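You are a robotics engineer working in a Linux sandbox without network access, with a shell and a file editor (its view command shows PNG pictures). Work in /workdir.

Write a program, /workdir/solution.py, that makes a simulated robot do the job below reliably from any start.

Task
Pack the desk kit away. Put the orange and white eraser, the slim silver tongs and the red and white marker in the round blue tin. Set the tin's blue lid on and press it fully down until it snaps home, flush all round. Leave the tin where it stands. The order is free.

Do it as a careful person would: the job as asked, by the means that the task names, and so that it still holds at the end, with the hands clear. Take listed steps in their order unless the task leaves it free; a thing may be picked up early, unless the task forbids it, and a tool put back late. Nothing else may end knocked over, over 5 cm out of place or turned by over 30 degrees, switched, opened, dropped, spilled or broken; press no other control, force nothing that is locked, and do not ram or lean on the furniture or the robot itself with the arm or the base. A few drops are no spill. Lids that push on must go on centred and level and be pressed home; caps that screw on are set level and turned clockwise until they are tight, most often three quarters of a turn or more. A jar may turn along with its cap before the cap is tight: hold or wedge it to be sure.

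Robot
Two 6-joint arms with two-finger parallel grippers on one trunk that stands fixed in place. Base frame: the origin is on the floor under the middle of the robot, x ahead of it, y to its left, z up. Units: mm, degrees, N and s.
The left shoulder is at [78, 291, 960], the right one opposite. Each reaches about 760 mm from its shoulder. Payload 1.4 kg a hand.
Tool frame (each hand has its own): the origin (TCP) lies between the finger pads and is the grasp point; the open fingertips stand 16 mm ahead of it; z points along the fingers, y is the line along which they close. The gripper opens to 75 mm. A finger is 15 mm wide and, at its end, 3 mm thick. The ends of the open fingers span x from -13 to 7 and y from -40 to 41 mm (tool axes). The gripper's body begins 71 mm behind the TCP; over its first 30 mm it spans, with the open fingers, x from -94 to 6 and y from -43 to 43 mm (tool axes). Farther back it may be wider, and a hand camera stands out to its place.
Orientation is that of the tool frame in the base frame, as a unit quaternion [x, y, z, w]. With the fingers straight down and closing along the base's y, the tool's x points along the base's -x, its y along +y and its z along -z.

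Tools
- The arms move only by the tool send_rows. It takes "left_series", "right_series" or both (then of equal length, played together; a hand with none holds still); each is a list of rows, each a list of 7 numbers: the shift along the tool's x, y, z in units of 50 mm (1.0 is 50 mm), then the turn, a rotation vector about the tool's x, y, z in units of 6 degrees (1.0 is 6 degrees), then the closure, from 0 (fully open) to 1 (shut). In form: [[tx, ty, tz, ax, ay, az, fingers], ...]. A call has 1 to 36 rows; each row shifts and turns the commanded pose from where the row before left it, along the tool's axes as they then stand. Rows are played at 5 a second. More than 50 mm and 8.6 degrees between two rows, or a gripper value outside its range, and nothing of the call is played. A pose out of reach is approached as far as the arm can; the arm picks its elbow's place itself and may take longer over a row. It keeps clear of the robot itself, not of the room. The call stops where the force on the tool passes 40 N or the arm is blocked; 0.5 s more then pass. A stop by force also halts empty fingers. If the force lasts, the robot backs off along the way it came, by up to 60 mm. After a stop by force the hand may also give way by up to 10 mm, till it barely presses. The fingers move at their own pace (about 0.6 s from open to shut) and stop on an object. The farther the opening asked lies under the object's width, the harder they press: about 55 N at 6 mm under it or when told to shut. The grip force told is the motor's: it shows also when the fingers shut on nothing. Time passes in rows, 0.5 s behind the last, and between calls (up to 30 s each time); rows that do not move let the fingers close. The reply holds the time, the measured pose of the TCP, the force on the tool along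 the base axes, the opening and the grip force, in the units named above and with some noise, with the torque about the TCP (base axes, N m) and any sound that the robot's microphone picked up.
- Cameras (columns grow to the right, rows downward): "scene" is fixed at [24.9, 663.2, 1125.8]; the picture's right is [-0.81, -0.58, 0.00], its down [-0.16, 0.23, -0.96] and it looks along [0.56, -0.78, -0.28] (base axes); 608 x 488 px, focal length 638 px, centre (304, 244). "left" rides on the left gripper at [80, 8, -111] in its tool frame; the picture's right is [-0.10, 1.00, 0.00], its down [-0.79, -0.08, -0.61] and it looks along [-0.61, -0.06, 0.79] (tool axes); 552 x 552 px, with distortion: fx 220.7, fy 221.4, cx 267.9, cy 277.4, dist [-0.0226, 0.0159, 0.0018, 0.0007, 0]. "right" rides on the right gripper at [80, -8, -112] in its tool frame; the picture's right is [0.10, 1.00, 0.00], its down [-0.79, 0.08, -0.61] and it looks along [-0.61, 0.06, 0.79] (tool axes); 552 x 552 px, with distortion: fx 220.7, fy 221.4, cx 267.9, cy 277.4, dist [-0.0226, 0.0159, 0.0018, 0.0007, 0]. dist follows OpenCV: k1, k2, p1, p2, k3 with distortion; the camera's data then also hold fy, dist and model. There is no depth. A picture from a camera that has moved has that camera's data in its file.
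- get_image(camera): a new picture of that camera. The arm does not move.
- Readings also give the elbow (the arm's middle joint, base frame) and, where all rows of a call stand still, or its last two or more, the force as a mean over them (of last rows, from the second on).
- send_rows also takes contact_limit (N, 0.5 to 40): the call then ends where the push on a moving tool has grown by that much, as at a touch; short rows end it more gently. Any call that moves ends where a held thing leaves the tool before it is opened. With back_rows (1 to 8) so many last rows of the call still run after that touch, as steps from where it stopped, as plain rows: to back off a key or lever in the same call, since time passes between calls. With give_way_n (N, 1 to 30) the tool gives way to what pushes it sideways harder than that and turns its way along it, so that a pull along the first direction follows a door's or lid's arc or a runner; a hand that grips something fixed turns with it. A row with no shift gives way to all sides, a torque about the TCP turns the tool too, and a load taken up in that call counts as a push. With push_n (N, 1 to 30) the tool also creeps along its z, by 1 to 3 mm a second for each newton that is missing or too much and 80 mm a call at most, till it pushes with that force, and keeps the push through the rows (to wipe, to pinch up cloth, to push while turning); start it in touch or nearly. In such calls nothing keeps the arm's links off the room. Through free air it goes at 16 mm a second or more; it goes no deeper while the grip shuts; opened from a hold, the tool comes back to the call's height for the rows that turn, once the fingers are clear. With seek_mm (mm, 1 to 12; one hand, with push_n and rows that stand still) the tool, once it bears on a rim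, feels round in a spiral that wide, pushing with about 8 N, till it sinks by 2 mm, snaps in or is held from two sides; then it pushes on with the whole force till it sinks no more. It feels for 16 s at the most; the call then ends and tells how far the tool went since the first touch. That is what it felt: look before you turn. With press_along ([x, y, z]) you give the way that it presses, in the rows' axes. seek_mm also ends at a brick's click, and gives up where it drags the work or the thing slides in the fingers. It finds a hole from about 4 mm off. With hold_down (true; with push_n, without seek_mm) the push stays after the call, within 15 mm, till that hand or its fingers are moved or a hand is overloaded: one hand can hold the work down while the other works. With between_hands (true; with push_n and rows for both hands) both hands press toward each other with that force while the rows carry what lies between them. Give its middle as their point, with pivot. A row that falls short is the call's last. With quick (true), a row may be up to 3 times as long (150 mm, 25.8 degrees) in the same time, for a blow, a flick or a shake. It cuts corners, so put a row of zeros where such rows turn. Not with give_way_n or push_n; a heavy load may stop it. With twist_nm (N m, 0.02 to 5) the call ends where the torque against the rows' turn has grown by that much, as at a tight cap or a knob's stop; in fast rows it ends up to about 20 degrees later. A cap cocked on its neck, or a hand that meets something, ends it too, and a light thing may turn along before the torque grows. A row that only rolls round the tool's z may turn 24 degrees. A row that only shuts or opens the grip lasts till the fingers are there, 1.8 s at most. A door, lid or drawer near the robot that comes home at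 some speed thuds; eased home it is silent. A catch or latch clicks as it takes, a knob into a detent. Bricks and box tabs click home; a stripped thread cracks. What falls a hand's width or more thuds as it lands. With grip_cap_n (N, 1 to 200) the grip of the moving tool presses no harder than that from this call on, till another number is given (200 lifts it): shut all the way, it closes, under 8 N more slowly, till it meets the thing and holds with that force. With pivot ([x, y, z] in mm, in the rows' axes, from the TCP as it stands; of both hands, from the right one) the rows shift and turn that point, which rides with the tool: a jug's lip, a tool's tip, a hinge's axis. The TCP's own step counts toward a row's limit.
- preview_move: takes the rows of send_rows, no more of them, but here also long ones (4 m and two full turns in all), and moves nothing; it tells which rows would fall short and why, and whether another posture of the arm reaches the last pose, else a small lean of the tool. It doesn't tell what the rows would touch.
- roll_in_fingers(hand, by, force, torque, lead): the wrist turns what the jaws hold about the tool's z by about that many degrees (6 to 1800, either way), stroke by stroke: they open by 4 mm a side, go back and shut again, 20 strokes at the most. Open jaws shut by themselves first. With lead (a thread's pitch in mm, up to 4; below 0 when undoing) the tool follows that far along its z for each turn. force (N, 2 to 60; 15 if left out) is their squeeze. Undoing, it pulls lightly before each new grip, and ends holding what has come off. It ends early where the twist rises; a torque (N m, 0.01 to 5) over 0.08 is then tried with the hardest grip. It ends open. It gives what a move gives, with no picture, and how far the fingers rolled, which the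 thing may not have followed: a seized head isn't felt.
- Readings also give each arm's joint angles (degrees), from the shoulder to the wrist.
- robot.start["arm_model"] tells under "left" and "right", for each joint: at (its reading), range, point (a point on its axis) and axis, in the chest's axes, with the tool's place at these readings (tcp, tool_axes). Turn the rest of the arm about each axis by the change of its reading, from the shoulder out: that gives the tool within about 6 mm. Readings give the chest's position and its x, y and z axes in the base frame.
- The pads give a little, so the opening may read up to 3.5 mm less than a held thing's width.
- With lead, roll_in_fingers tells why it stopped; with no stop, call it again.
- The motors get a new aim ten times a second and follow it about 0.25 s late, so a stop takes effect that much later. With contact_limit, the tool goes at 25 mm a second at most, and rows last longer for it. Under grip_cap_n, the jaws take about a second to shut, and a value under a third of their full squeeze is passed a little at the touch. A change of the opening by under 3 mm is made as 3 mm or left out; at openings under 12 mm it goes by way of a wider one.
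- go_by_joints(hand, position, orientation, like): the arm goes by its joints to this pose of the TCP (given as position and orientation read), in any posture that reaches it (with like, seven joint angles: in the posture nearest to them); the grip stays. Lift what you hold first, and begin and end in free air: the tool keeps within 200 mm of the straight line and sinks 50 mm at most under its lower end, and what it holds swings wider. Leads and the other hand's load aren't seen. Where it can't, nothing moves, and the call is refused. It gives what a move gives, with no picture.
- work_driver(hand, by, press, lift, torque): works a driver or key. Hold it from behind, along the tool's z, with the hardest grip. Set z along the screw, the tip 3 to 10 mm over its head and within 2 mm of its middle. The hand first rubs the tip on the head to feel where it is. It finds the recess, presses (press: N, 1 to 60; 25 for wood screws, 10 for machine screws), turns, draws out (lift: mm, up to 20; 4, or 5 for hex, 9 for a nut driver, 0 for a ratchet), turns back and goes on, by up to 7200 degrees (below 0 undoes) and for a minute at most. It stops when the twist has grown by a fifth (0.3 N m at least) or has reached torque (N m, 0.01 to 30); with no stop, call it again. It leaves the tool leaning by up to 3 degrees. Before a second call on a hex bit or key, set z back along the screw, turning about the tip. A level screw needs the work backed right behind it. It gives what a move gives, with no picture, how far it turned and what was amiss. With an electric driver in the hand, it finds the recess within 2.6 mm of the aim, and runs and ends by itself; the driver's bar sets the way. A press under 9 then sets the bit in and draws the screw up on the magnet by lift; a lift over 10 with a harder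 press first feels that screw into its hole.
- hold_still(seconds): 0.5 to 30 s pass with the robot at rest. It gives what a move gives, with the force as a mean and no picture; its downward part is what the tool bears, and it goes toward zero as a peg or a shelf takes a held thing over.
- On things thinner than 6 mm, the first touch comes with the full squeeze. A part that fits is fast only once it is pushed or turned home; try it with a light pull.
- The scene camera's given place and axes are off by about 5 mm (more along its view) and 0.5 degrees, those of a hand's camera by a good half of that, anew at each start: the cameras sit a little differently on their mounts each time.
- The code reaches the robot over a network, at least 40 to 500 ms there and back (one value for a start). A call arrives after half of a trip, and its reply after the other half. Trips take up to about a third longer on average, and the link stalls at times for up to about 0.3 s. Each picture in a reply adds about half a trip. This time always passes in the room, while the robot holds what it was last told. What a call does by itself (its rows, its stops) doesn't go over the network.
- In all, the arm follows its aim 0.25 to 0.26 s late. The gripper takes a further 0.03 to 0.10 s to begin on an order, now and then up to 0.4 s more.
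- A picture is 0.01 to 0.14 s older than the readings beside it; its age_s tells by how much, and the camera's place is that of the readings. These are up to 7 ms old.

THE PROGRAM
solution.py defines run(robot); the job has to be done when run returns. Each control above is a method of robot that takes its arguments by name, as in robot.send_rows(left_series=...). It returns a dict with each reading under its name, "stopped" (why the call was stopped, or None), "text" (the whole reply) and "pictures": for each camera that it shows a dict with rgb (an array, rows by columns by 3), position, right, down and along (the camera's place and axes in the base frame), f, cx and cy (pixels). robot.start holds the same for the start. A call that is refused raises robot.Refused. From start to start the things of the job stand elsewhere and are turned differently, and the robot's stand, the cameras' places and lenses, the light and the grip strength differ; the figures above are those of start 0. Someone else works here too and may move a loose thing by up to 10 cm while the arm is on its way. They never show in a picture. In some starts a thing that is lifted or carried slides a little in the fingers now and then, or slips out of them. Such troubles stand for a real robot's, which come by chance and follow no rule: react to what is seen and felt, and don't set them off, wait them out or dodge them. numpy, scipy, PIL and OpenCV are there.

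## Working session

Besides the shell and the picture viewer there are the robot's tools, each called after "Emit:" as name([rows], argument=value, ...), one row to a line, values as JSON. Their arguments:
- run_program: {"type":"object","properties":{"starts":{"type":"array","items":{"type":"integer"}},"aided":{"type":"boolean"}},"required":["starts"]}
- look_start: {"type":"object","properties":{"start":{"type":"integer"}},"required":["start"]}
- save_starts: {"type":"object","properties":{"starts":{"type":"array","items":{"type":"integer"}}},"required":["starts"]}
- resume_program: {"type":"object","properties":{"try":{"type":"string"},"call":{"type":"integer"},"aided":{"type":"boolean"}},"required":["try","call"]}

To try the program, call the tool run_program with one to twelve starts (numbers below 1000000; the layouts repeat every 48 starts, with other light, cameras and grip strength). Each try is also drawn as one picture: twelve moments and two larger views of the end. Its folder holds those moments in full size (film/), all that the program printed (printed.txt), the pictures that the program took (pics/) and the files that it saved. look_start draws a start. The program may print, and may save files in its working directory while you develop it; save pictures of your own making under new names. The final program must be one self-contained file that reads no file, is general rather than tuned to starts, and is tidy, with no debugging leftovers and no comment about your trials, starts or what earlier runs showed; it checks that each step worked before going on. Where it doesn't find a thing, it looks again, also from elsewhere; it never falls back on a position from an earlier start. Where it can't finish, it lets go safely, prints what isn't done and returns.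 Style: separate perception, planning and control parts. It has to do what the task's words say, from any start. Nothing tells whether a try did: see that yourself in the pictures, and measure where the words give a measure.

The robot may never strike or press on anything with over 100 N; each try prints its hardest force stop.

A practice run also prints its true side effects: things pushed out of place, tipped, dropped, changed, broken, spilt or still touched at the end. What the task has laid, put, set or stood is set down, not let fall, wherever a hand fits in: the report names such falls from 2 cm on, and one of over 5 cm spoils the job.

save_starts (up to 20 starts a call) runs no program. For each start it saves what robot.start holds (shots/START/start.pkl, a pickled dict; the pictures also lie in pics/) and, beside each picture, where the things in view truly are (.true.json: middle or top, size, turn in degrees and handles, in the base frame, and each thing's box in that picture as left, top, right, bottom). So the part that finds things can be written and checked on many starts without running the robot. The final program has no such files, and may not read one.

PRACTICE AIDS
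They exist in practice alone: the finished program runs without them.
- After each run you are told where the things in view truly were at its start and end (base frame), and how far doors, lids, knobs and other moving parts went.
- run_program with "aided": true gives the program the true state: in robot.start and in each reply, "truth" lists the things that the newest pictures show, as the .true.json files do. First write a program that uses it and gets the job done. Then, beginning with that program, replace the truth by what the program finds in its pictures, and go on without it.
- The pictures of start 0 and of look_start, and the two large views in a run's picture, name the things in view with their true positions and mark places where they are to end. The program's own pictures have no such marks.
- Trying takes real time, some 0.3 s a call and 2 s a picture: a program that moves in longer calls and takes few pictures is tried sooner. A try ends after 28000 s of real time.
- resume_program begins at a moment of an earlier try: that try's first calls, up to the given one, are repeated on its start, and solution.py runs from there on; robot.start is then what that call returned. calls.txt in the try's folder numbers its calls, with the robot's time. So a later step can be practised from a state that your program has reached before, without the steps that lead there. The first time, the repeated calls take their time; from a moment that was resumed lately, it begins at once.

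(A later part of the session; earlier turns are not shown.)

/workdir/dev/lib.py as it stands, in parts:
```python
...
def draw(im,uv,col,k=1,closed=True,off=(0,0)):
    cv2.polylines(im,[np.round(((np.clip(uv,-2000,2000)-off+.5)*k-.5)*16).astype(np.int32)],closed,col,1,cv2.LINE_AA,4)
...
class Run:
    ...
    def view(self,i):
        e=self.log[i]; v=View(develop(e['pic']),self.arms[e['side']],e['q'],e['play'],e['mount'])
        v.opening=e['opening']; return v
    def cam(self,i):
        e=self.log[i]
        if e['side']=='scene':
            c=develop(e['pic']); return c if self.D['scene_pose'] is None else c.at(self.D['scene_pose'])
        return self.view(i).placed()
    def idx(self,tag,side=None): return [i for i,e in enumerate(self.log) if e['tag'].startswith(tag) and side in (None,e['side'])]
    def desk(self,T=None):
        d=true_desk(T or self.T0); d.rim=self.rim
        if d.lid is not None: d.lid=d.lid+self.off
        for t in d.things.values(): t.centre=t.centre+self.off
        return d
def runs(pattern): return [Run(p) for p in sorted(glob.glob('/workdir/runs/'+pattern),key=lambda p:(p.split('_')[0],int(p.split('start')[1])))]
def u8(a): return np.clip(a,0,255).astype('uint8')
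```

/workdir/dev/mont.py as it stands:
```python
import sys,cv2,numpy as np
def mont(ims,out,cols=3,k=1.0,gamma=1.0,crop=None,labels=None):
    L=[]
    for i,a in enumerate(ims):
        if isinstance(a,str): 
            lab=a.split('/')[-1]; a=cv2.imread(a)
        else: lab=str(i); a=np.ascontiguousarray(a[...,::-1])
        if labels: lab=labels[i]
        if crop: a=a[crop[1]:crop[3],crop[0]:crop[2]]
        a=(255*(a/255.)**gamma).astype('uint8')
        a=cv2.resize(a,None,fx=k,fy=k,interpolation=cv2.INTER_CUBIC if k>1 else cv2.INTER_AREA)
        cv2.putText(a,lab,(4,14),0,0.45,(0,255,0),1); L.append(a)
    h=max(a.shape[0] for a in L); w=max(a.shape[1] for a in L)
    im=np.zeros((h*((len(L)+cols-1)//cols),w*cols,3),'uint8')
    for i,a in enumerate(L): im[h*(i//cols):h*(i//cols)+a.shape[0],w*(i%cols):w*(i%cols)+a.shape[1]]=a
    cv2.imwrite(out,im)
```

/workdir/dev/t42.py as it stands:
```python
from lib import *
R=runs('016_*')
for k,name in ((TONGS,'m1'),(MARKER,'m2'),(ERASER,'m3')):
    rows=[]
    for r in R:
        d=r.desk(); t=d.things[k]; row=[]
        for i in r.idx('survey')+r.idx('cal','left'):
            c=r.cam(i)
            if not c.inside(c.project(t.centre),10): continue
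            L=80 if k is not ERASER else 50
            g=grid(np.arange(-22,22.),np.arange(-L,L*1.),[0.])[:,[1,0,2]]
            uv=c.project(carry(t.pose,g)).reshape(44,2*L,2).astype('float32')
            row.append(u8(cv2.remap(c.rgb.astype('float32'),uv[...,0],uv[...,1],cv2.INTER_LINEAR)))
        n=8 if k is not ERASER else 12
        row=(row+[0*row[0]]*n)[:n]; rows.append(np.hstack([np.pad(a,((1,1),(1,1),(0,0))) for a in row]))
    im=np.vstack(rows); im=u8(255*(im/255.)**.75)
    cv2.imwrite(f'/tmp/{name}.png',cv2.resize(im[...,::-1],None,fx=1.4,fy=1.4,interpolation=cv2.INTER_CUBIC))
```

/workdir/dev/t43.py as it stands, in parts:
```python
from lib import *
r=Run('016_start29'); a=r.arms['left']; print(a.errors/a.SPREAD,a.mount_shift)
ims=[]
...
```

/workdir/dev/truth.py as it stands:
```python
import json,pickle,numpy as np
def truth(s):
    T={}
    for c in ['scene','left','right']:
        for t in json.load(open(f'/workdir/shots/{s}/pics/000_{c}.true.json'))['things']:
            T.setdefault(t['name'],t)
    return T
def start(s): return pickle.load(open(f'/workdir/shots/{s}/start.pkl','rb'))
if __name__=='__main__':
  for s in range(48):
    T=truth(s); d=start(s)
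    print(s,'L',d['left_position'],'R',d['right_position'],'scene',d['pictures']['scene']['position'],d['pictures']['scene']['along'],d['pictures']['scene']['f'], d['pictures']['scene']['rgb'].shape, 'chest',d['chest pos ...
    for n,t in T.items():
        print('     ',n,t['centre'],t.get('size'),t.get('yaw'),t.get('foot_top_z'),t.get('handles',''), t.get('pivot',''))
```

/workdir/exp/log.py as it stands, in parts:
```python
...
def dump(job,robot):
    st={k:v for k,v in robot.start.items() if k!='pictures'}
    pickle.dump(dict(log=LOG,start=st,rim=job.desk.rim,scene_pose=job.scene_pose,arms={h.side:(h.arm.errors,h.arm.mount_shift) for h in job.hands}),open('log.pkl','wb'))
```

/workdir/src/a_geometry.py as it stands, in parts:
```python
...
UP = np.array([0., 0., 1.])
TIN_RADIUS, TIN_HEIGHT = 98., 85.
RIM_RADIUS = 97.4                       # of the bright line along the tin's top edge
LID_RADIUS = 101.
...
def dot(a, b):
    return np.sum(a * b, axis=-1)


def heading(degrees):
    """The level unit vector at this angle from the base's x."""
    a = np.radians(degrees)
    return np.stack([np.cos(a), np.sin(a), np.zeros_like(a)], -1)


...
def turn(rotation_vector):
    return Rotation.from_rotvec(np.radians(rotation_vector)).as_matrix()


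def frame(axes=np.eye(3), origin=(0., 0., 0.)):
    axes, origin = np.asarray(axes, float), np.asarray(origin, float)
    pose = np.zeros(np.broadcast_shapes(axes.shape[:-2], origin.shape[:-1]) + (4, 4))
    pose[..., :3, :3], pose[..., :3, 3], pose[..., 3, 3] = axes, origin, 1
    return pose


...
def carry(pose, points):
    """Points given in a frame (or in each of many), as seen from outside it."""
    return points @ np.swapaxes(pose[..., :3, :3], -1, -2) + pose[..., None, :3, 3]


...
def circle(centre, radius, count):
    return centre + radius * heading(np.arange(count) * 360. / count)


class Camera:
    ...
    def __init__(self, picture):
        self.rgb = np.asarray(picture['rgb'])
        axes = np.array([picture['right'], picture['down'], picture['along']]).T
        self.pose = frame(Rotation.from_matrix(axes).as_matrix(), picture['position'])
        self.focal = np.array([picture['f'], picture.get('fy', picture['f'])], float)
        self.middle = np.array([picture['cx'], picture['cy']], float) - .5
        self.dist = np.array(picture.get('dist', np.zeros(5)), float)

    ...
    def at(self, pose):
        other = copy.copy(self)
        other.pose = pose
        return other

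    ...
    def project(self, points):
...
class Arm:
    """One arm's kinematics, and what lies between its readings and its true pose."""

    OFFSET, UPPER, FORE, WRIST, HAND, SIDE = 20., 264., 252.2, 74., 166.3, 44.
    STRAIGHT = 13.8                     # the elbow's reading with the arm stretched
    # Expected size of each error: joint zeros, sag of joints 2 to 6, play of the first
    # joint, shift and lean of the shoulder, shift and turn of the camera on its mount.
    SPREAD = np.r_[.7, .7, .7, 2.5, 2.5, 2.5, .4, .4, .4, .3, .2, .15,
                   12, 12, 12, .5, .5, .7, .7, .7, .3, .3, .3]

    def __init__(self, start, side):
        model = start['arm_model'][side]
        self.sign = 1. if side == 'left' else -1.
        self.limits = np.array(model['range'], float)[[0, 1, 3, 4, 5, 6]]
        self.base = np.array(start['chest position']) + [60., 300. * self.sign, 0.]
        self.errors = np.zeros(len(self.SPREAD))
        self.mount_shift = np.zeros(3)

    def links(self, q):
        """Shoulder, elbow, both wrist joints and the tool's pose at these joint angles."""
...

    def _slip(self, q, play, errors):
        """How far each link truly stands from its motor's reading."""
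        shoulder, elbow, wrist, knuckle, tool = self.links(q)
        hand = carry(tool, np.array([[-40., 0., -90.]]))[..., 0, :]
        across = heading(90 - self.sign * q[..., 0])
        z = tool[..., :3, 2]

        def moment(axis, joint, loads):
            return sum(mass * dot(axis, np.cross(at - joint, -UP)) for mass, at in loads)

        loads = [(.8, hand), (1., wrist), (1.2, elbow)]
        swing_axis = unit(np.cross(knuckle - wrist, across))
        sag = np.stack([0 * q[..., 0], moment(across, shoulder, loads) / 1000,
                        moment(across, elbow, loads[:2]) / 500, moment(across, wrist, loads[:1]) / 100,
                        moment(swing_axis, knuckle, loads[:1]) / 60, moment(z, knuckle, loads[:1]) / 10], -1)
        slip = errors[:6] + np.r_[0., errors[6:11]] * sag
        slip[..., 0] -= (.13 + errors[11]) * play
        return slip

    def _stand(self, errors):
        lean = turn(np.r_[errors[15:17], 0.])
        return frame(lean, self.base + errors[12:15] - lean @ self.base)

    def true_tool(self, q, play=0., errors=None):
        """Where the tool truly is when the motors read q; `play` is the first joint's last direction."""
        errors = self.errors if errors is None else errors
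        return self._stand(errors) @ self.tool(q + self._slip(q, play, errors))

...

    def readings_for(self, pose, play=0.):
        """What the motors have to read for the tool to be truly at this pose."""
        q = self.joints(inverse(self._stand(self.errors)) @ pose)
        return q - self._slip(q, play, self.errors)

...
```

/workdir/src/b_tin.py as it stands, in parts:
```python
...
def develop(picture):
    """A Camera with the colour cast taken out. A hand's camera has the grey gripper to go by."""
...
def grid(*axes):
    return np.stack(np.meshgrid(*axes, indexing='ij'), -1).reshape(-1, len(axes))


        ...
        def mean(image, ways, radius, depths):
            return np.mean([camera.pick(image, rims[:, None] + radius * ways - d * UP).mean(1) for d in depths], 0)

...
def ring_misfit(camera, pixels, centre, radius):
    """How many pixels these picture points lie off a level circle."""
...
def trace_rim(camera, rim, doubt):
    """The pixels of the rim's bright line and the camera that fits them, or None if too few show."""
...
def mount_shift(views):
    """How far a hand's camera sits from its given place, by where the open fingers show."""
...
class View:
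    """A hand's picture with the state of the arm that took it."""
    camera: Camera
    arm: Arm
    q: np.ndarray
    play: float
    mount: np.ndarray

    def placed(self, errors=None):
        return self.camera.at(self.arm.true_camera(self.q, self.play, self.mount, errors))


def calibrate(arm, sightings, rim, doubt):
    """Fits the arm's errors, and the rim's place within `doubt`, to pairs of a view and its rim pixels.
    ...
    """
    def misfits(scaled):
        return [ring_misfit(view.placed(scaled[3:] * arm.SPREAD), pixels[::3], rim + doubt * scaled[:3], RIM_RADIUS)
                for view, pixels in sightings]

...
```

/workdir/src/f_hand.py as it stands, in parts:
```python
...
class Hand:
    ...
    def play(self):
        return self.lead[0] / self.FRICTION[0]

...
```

```bash
cd /workdir; python3 - <<'E'
p='src/a_geometry.py'; s=open(p).read()
a=s.index("    # Expected size of each error"); b=s.index("    def __init__(self, start, side)")
s=s[:a]+'''    PLAY = np.array([.08, .05, 0., 0., 0., 0.])     # how far each link trails its motor
    # The usual size of each error and its spread: the six joint zeros, shift and lean of the
    # shoulder, shift and turn of the camera on its mount, and its lens's distortion.
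    USUAL = np.r_[0, 0, -.4, .6, 0, 0, 0, 0, 0, .45, -.2, -1.2, 0, -.3, 0, .2, 0, -.004]
    SPREAD = np.r_[.5, .3, .5, 2.5, 2.5, 3, 14, 9, 4, .25, .2, .7, .5, .5, .2, .2, .2, .0025]

'''+s[b:]
s=s.replace("self.errors = np.zeros(len(self.SPREAD))","self.errors = self.USUAL")
a=s.index("    def _slip("); b=s.index("    def readings_for(")
s=s[:a]+'''    def _slip(self, q, play, errors):
        """How far each link truly stands from its motor's reading."""
        shoulder, elbow, wrist, _, tool = self.links(q)
        hand = carry(tool, np.array([[-40., 0., -90.]]))[..., 0, :]
        out = heading(-self.sign * q[..., 0])
        slip = errors[:6] - self.PLAY * play + np.zeros_like(q)
        slip[..., 1] += .00031 * dot(out, 1.2 * elbow + wrist + .8 * hand - 3 * shoulder)     # sag
        slip[..., 3] += .0038 * dot(out, hand - wrist)
        return slip

    def _stand(self, errors):
        lean = turn([self.sign * errors[9], errors[10], 0.])
        return frame(lean, self.base + errors[6:9] - lean @ self.base)

    def true_tool(self, q, play=0., errors=None):
        """Where the tool truly is when the motors read q; `play` is each joint's last direction."""
        errors = self.errors if errors is None else errors
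        return self._stand(errors) @ self.tool(q + self._slip(q, play, errors))

    def true_camera(self, camera, q, play, mount, errors=None):
        errors = self.errors if errors is None else errors
        seat = frame(turn(errors[14:17]) @ mount[:3, :3], mount[:3, 3] + self.mount_shift + errors[11:14])
        camera = camera.at(self.true_tool(q, play, errors) @ seat)
        camera.dist = camera.dist + [errors[17], 0, 0, 0, 0]
        return camera

'''+s[b:]
s=s.replace("RIM_RADIUS = 97.4 ","RIM_RADIUS = 97.8 ")
open(p,'w').write(s)
p='src/b_tin.py'; s=open(p).read()
s=s.replace("return self.camera.at(self.arm.true_camera(self.q, self.play, self.mount, errors))","return self.arm.true_camera(self.camera, self.q, self.play, self.mount, errors)")
s=s.replace("    play: float\n","    play: np.ndarray\n")
a=s.index("    def misfits(scaled):")
s=s[:a]+'''    def unpack(scaled):
        return rim + doubt * scaled[:3], RIM_RADIUS + .45 * scaled[3], arm.USUAL + arm.SPREAD * scaled[4:]

    def misfits(scaled):
        centre, radius, errors = unpack(scaled)
        return [ring_misfit(view.placed(errors), pixels[::3], centre, radius) for view, pixels in sightings]

    def residuals(scaled):
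        return np.concatenate([scaled] + [m / np.sqrt(len(m)) / .12 for m in misfits(scaled)])

    first = np.r_[np.zeros(4), (arm.errors - arm.USUAL) / arm.SPREAD]
    scaled = least_squares(residuals, first, method='lm', xtol=1e-4, ftol=1e-4).x
    centre, _, arm.errors = unpack(scaled)
    return centre, np.array([np.sqrt(np.mean(m ** 2)) for m in misfits(scaled)])
'''
open(p,'w').write(s)
p='src/f_hand.py'; s=open(p).read()
s=s.replace("return self.lead[0] / self.FRICTION[0]","return self.lead / self.FRICTION")
open(p,'w').write(s)
E
cat > dev/t49.py <<'E'
from lib import *
# re-calibrate the old logs with the new model
import shutil,os
for p in sorted(glob.glob('/workdir/runs/016_*')):
    if not os.path.exists(p+'/log0.pkl'): shutil.copy(p+'/log.pkl',p+'/log0.pkl')
    D=pickle.load(open(p+'/log0.pkl','rb')); prev={}
    for e in D['log']:
        if e['side']!='scene':
            pl=np.sign(e['q']-prev.get(e['side'],e['q'])); pl[0]=e['play']; e['play']=pl; prev[e['side']]=e['q']
    rim=D['rim']
    for side,doubt in (('left',40.),('right',0.)):
        a=Arm(D['start'],side); old=D['arms'][side][0]; a.errors=a.USUAL.copy(); a.errors[:6]=old[:6]; a.errors[6:9]=old[12:15]
        V=[View(develop(e['pic']),a,e['q'],e['play'],e['mount']) for e in D['log'] if e['side']==side and e['tag']=='cal']
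        a.mount_shift=mount_shift(V)
        for deg in (7.,3.):
            S=[(v,t[0]) for v in V for t in [trace_rim(v.placed(),rim,deg)] if t]; rim,m=calibrate(a,S,rim,doubt)
        D['arms'][side]=(a.errors,a.mount_shift); s=int(p.split('start')[1])
        print(s,side,m.round(2).tolist(),rim-np.r_[truth(s)['stamp tin']['centre'][:2],810],(a.errors-a.USUAL)/a.SPREAD)
    D['rim']=rim; pickle.dump(D,open(p+'/log.pkl','wb'))
E
cd dev; time python3 t49.py; python3 t42.py
```

```text
0 left [0.4, 0.27, 0.38, 0.34, 0.33, 0.36, 0.24, 0.28] [ 13.4 -12.8   0.3] [ 0.   0.4 -2.2 -1.2 -1.1 -0.1 -0.   0.  -0.   1.3  0.2  0.1 -0.6 -0.4 -0.8 -0.2  0.5 -0.7]
0 right [0.33, 0.26, 0.35, 0.38, 0.43, 0.35, 0.3, 0.27] [ 13.4 -12.8   0.3] [-0.2 -0.8  0.4 -1.1  1.1 -0.1 -0.  -0.3  0.3 -1.5  0.8 -1.3  0.4 -0.2 -0.   0.8 -0.3  0.2]
13 left [0.27, 0.27, 0.28, 0.28, 0.35, 0.29, 0.3, 0.25] [ -3.5 -13.4  -2.3] [-0.   0.3  0.3 -0.2 -1.   1.2 -0.   0.   0.   0.8 -0.3  1.1 -0.8 -0.3 -0.7 -0.7  0.7 -0.5]
13 right [0.27, 0.37, 0.26, 0.43, 0.28, 0.51, 0.32, 0.32] [ -3.5 -13.4  -2.3] [-0.5  1.2 -0.5  1.4  0.9 -0.4  0.3 -0.8 -1.2  0.1  0.1  1.7  1.1  0.2  0.2 -1.5 -1.1  0.5]
20 left [0.38, 0.3, 0.35, 0.58, 0.53, 0.29, 0.26, 0.3] [1.7 1.2 3.3] [ 0.  -0.5 -0.7  0.1  0.  -1.  -0.  -0.  -0.  -0.4  0.6 -1.3 -0.6 -0.6  1.1 -0.3  0.5  1.1]
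20 right [0.35, 0.27, 0.38, 0.26, 0.56, 0.47, 0.27, 0.33] [1.7 1.2 3.3] [-0.2  0.5 -1.2  1.5 -0.1 -1.4  1.  -0.  -0.1  1.1 -0.2  1.1  0.4  0.2 -0.9  2.1 -0.5  1. ]
29 left [0.37, 0.52, 0.44, 1.35, 0.62, 1.28, 0.33, 0.44] [-17.8  -5.9   8.6] [ 0.   1.7 -4.4  2.8 -0.2  0.7 -0.   0.   0.  -1.6  1.2  0.3 -1.2  0.3 -1.   0.5  1.   0. ]
29 right [0.24, 0.32, 0.28, 0.46, 0.91, 0.51, 0.28, 0.39] [-17.8  -5.9   8.6] [-0.  -0.8  1.4  0.3  0.5  0.2 -1.  -0.4  1.7 -0.1 -0.4 -1.6 -0.4 -0.3 -0.6 -0.3  0.4  1.3]
35 left [0.33, 0.28, 0.38, 0.33, 0.5, 0.4, 0.34, 0.36] [-4.5  1.4  0.5] [-0.  -0.2  0.8  0.2 -0.1 -1.3 -0.   0.  -0.  -0.5  0.  -0.5  0.1 -0.2  0.7 -0.8  0.   0.9]
35 right [0.38, 0.34, 0.38, 0.51, 0.79, 0.4, 0.33, 0.38] [-4.5  1.4  0.5] [ 0.7  0.3 -0.6 -1.5  0.9  0.3 -1.7  0.5  0.5 -1.4  0.5 -0.3  0.2  0.4  0.1  0.4 -0.2 -0.1]
36 left [0.37, 0.36, 0.36, 0.33, 0.42, 0.38, 0.34, 0.46] [-1.3  0.3 -0.3] [ 0.  -0.5  0.5 -0.   0.  -0.6 -0.   0.   0.   0.7 -0.2 -0.1 -0.8 -0.6  0.1 -1.4  0.7 -1. ]
36 right [0.22, 0.44, 0.34, 0.41, 0.45, 0.31, 0.26, 0.28] [-1.3  0.3 -0.3] [ 0.  -0.5  0.6  0.1  0.2 -0.9  0.2  0.2 -0.8 -0.1 -1.   0.8 -0.2 -1.   0.1 -2.3  0.1  0.4]
40 left [0.32, 0.32, 0.34, 0.3, 0.27, 0.27, 0.27, 0.3] [-7.8 -5.2 -3.5] [ 0.   0.8  0.5  0.3 -0.4 -1.2 -0.  -0.   0.  -0.   0.8 -0.2  0.   0.2 -0.1  2.   0.  -0.8]
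40 right [0.26, 0.3, 0.46, 0.26, 0.38, 0.46, 0.32, 0.42] [-7.8 -5.2 -3.5] [ 0.1  0.5 -1.4  1.1  1.2  1.8 -0.2  0.1 -1.8 -1.3  1.2  0.2  0.6 -0.7 -0.1 -0.6 -0.4  1.7]
44 left [0.3, 0.3, 0.31, 0.29, 0.41, 0.36, 0.23, 0.33] [-2.3 -1.5  0.5] [-0.  -0.8  1.1 -0.  -0.1  0.1 -0.   0.   0.   0.2 -0.5 -0.3 -0.5 -0.7  1.1 -1.   0.4 -0.5]
44 right [0.4, 0.28, 0.26, 0.41, 0.34, 0.35, 0.4, 0.25] [-2.3 -1.5  0.5] [-0.1 -0.1 -2.4 -1.1 -0.   1.7 -1.4 -0.7 -0.9  1.2 -0.2 -0.1 -0.5 -1.4  0.5 -0.5  0.5  0.8]
47 left [0.5, 0.38, 0.38, 0.32, 0.32, 0.36, 0.33, 0.36] [-5.8  6.5 -1.3] [ 0.   0.6  0.2  0.8  0.9 -0.2 -0.  -0.   0.   0.   0.8  0.4 -1.  -0.3  0.2  0.5  0.9 -0.8]
47 right [0.34, 0.37, 0.43, 0.35, 0.43, 0.31, 0.27, 0.42] [-5.8  6.5 -1.3] [-0.1  0.2  0.5 -1.3 -1.  -0.8 -1.1 -0.4  0.3  0.2 -0.8  0.7  0.6  0.8  0.9 -0.9 -0.6 -0.3]
5 left [0.45, 0.29, 0.26, 0.51, 0.54, 0.4, 0.43, 0.22] [13.1 -0.8 -2.8] [-0.   0.4  0.7 -1.3 -0.8 -1.2 -0.  -0.   0.  -1.5 -0.1  1.7 -0.6  1.2  0.2 -0.5  0.7  1.4]
5 right [0.35, 0.37, 0.37, 0.59, 0.94, 0.48, 0.4] [13.1 -0.8 -2.8] [-0.2 -0.   1.6 -0.7  0.3  1.3  0.4 -0.2  0.2 -0.1 -0.6 -0.4  1.9  1.9  2.3  0.  -1.5  0.2]
6 left [0.33, 0.29, 0.38, 0.23, 0.3, 0.42, 0.26, 0.41] [-7.3  0.3 -0.1] [-0.  -0.2  1.4  0.3 -0.1 -1.2 -0.   0.   0.  -0.3 -1.6  1.1 -0.2  1.   0.3 -1.3  0.3 -0.8]
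6 right [0.35, 0.28, 0.33, 0.37, 0.48, 0.38, 0.24, 0.22] [-7.3  0.3 -0.1] [ 0.3 -0.7  1.3 -0.2  0.8 -0.2 -0.5  0.6 -0.   0.9 -1.2  0.7  0.7  0.6  0.2  0.9 -0.6  0.4]
9 left [0.31, 0.27, 0.4, 0.32, 0.42, 0.27, 0.25, 0.45] [-11.5 -12.    1.1] [ 0.  -0.7  1.1  0.4 -0.9  1.5 -0.  -0.  -0.   0.   0.3 -1.5 -0.5 -0.5  0.4 -0.3  0.2 -0.2]
9 right [0.22, 0.3, 0.25, 0.46, 0.38, 0.27, 0.25, 0.31] [-11.5 -12.    1.1] [-0.9 -0.2  0.3  0.5 -0.8  0.7 -0.4 -1.9 -0.3  0.5 -0.9 -0.5  0.2  0.9 -0.8  0.4 -0.2  0.9]
real	1m18.865s
user	1m16.320s
sys	0m2.583s
```

View /tmp/m1.png

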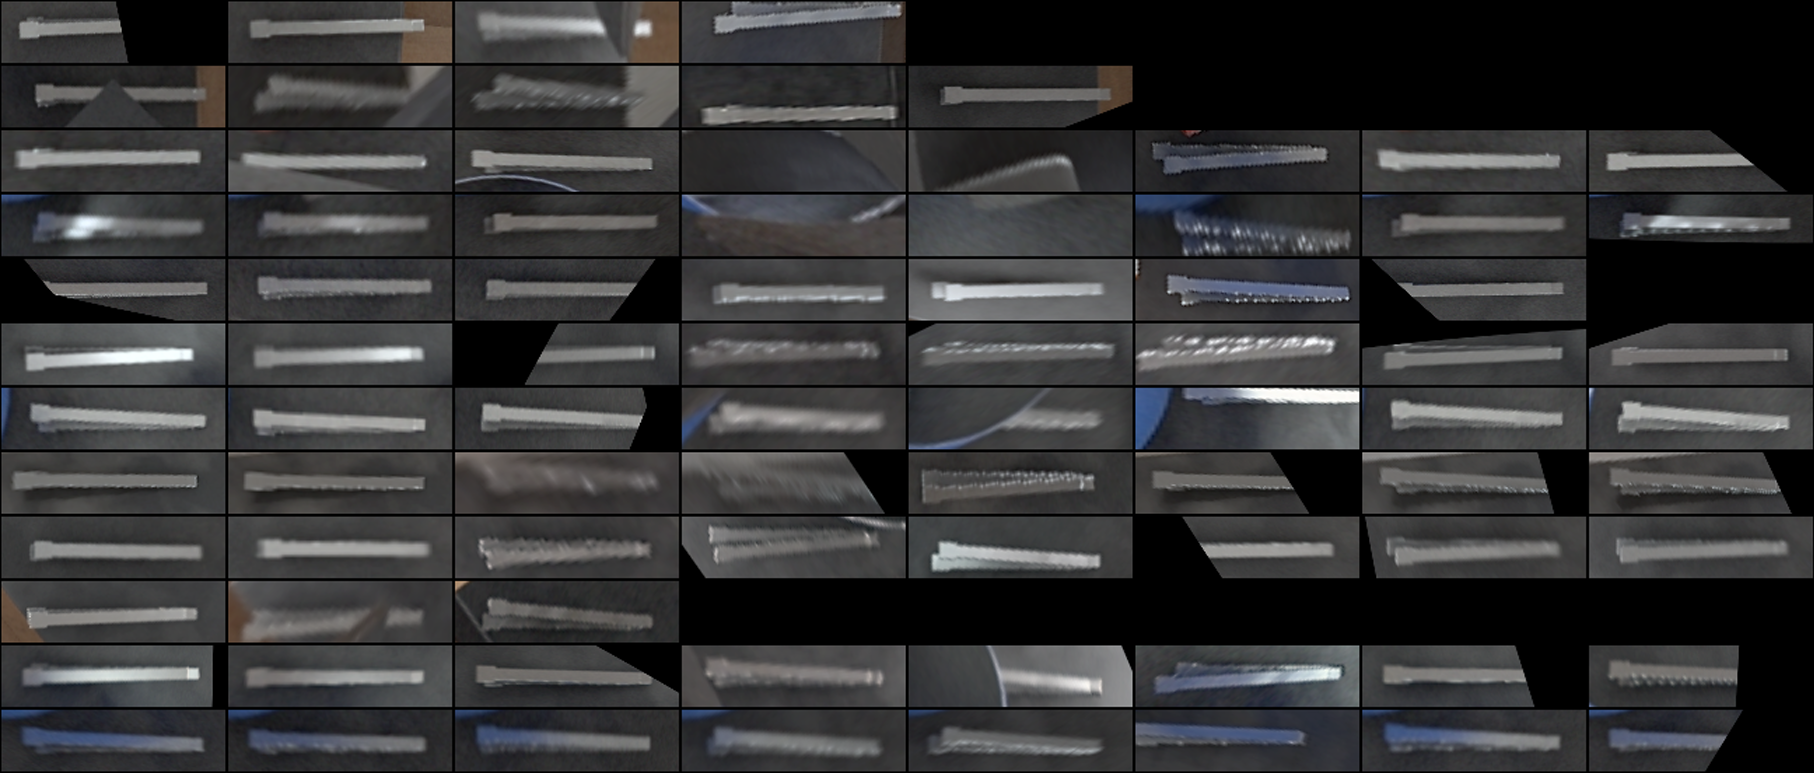

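```bash
cd /workdir/dev; cat > t50.py <<'E'
from lib import *
np.set_printoptions(precision=2)
r=Run('016_start29'); a=r.arms['left']; V=[r.view(i) for i in r.idx('cal','left')]
S=[(v,trace_rim(v.placed(),r.rim,3.)[0]) for v in V]; e0=a.errors
for i,v in enumerate(V): print(i,v.q,v.play,r.log[i]['pic'].get('age_s'),r.log[i]['time'])
for out in range(8):
    a.errors=e0; rim,m=calibrate(a,S[:out]+S[out+1:],r.rim,40.)
    v,px=S[out]
    def f(dq): return np.r_[ring_misfit(replace(v,q=v.q+dq).placed(),px,rim,RIM_RADIUS)/4,dq/.5]
    x=least_squares(f,np.zeros(6)).x
    print(out,m,rim,((a.errors-a.USUAL)/a.SPREAD)[:6],'dq',x)
E
python3 t50.py; grep -n "" ../runs/016_start29/calls.txt | sed -n 1,12p | cut -c1-200
```

```text
0 [25.65 10.   92.06 36.53 88.8   8.11] [-1.  0.  0.  0.  0.  0.] 0.023 5.5
1 [ 14.15  21.96  77.7   39.14  62.2  -34.31] [-1.  1. -1.  1. -1. -1.] 0.02 10.3
2 [ 36.89  50.33  44.65  48.78  93.95 -58.91] [ 1.  1. -1.  1.  1. -1.] 0.025 14.1
3 [ 20.78  52.75  43.56  40.19  70.23 -12.69] [-1.  1. -1. -1. -1.  1.] 0.02 18.2
4 [28.4  41.76 67.81 19.29 90.24 -1.77] [ 1. -1.  1. -1.  1.  1.] 0.031 21.3
5 [ 33.82  50.84  50.5   33.02 108.72  15.93] [ 1.  1. -1.  1.  1.  1.] 0.014 24.7
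6 [ 43.61  20.1   81.64  37.03 118.35  31.34] [ 1. -1.  1.  1.  1.  1.] 0.015 29.0
7 [19.83 51.5  41.7  50.21 85.96 55.15] [-1.  1. -1.  1. -1.  1.] 0.045 33.5
0 [0.49 0.43 1.35 0.61 1.29 0.32 0.45] [622.14  -5.95 818.19] [ 0.    1.85 -4.44  2.74 -0.16  0.67] dq [ 0.04  0.29 -0.06 -0.22  0.12 -0.08]
1 [0.43 0.49 1.26 0.62 1.21 0.34 0.45] [622.33  -4.77 821.14] [ 0.    0.88 -4.35  2.79 -0.04  0.62] dq [ 0.21  0.27 -0.21 -0.3   0.06  0.01]
2 [0.39 0.63 0.94 0.66 1.25 0.38 0.64] [621.38  -6.55 818.86] [ 0.01  1.77 -5.11  2.91 -0.22  0.82] dq [ 0.09  0.35 -0.13 -0.43  0.04 -0.18]
3 [0.31 0.35 0.38 0.51 0.76 0.39 0.76] [621.18  -4.92 816.5 ] [ 0.01  0.96 -2.77  2.54 -0.22  0.74] dq [ 0.07  0.1   0.06  0.03  0.01 -0.01]
4 [0.38 0.44 0.47 1.26 0.66 0.28 0.27] [621.73  -4.85 827.92] [ 0.01  1.26 -8.1   3.47 -0.17  0.72] dq [-0.05 -0.16  0.21  0.12 -0.05  0.06]
5 [0.45 0.36 0.38 0.78 0.38 0.26 0.37] [625.13  -6.16 817.3 ] [ 0.02  1.92 -4.72  2.66 -0.18  0.69] dq [-0.05  0.53 -0.36 -0.62  0.02 -0.16]
6 [0.37 0.53 0.44 1.36 0.61 1.26 0.42] [621.95  -5.72 818.07] [ 0.    1.83 -4.37  2.76 -0.15  0.71] dq [-0.02  0.26 -0.06 -0.24  0.02 -0.04]
7 [0.4  0.55 0.51 1.5  0.5  1.04 0.31] [622.6   -6.4  817.69] [ 0.    1.67 -3.78  2.59 -0.17  0.74] dq [ 0.09  0.11  0.03 -0.05  0.13 -0.09]
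1:1 2.8 s send_rows
2:2 4.7 s send_rows
3:3 5.5 s send_rows
4:4 5.5 s get_image
5:5 9.5 s send_rows
6:6 10.3 s send_rows
7:7 10.4 s get_image
8:8 13.3 s send_rows
9:9 14.1 s send_rows
10:10 14.2 s get_image
11:11 17.4 s send_rows
12:12 18.2 s send_rows
```

```bash
cd /workdir; cat > dev/t51.py <<'E'
from lib import *
# look at lid + punch rectified
R=runs('016_*'); ims=[]; ims2=[]
for r in R[:8]:
    d=r.desk()
    c=r.cam(r.idx('survey','right')[1]); p=c.project(d.lid).astype(int); im=np.pad(u8(c.rgb),((200,200),(200,200),(0,0)))[p[1]+200-110:p[1]+200+110,p[0]+200-130:p[0]+200+130]
    im=cv2.resize(im,None,fx=1.8,fy=1.8,interpolation=cv2.INTER_CUBIC)
    for z in (0,15): draw(im,c.project(circle(d.lid+z*UP,101,60))[:8],(255,255,0),1.8,False,(p[0]-130,p[1]-110))
    ims.append(im)
    for j in (2,7):
        c=r.cam(r.idx('cal','left')[j]); g=grid(np.arange(-110,110.),np.arange(-110,110.),[-30.])[:,[1,0,2]]*[1,-1,1]
        uv=c.project(carry(d.punch,g)).reshape(220,220,2).astype('float32'); ims2.append(u8(cv2.remap(c.rgb.astype('float32'),uv[...,0],uv[...,1],cv2.INTER_LINEAR)))
mont(ims,'/tmp/m1.png',cols=4); mont(ims2,'/tmp/m2.png',cols=6,k=1.4,gamma=.65)
E
cd dev; python3 t51.py
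```

```text
(no output)
```

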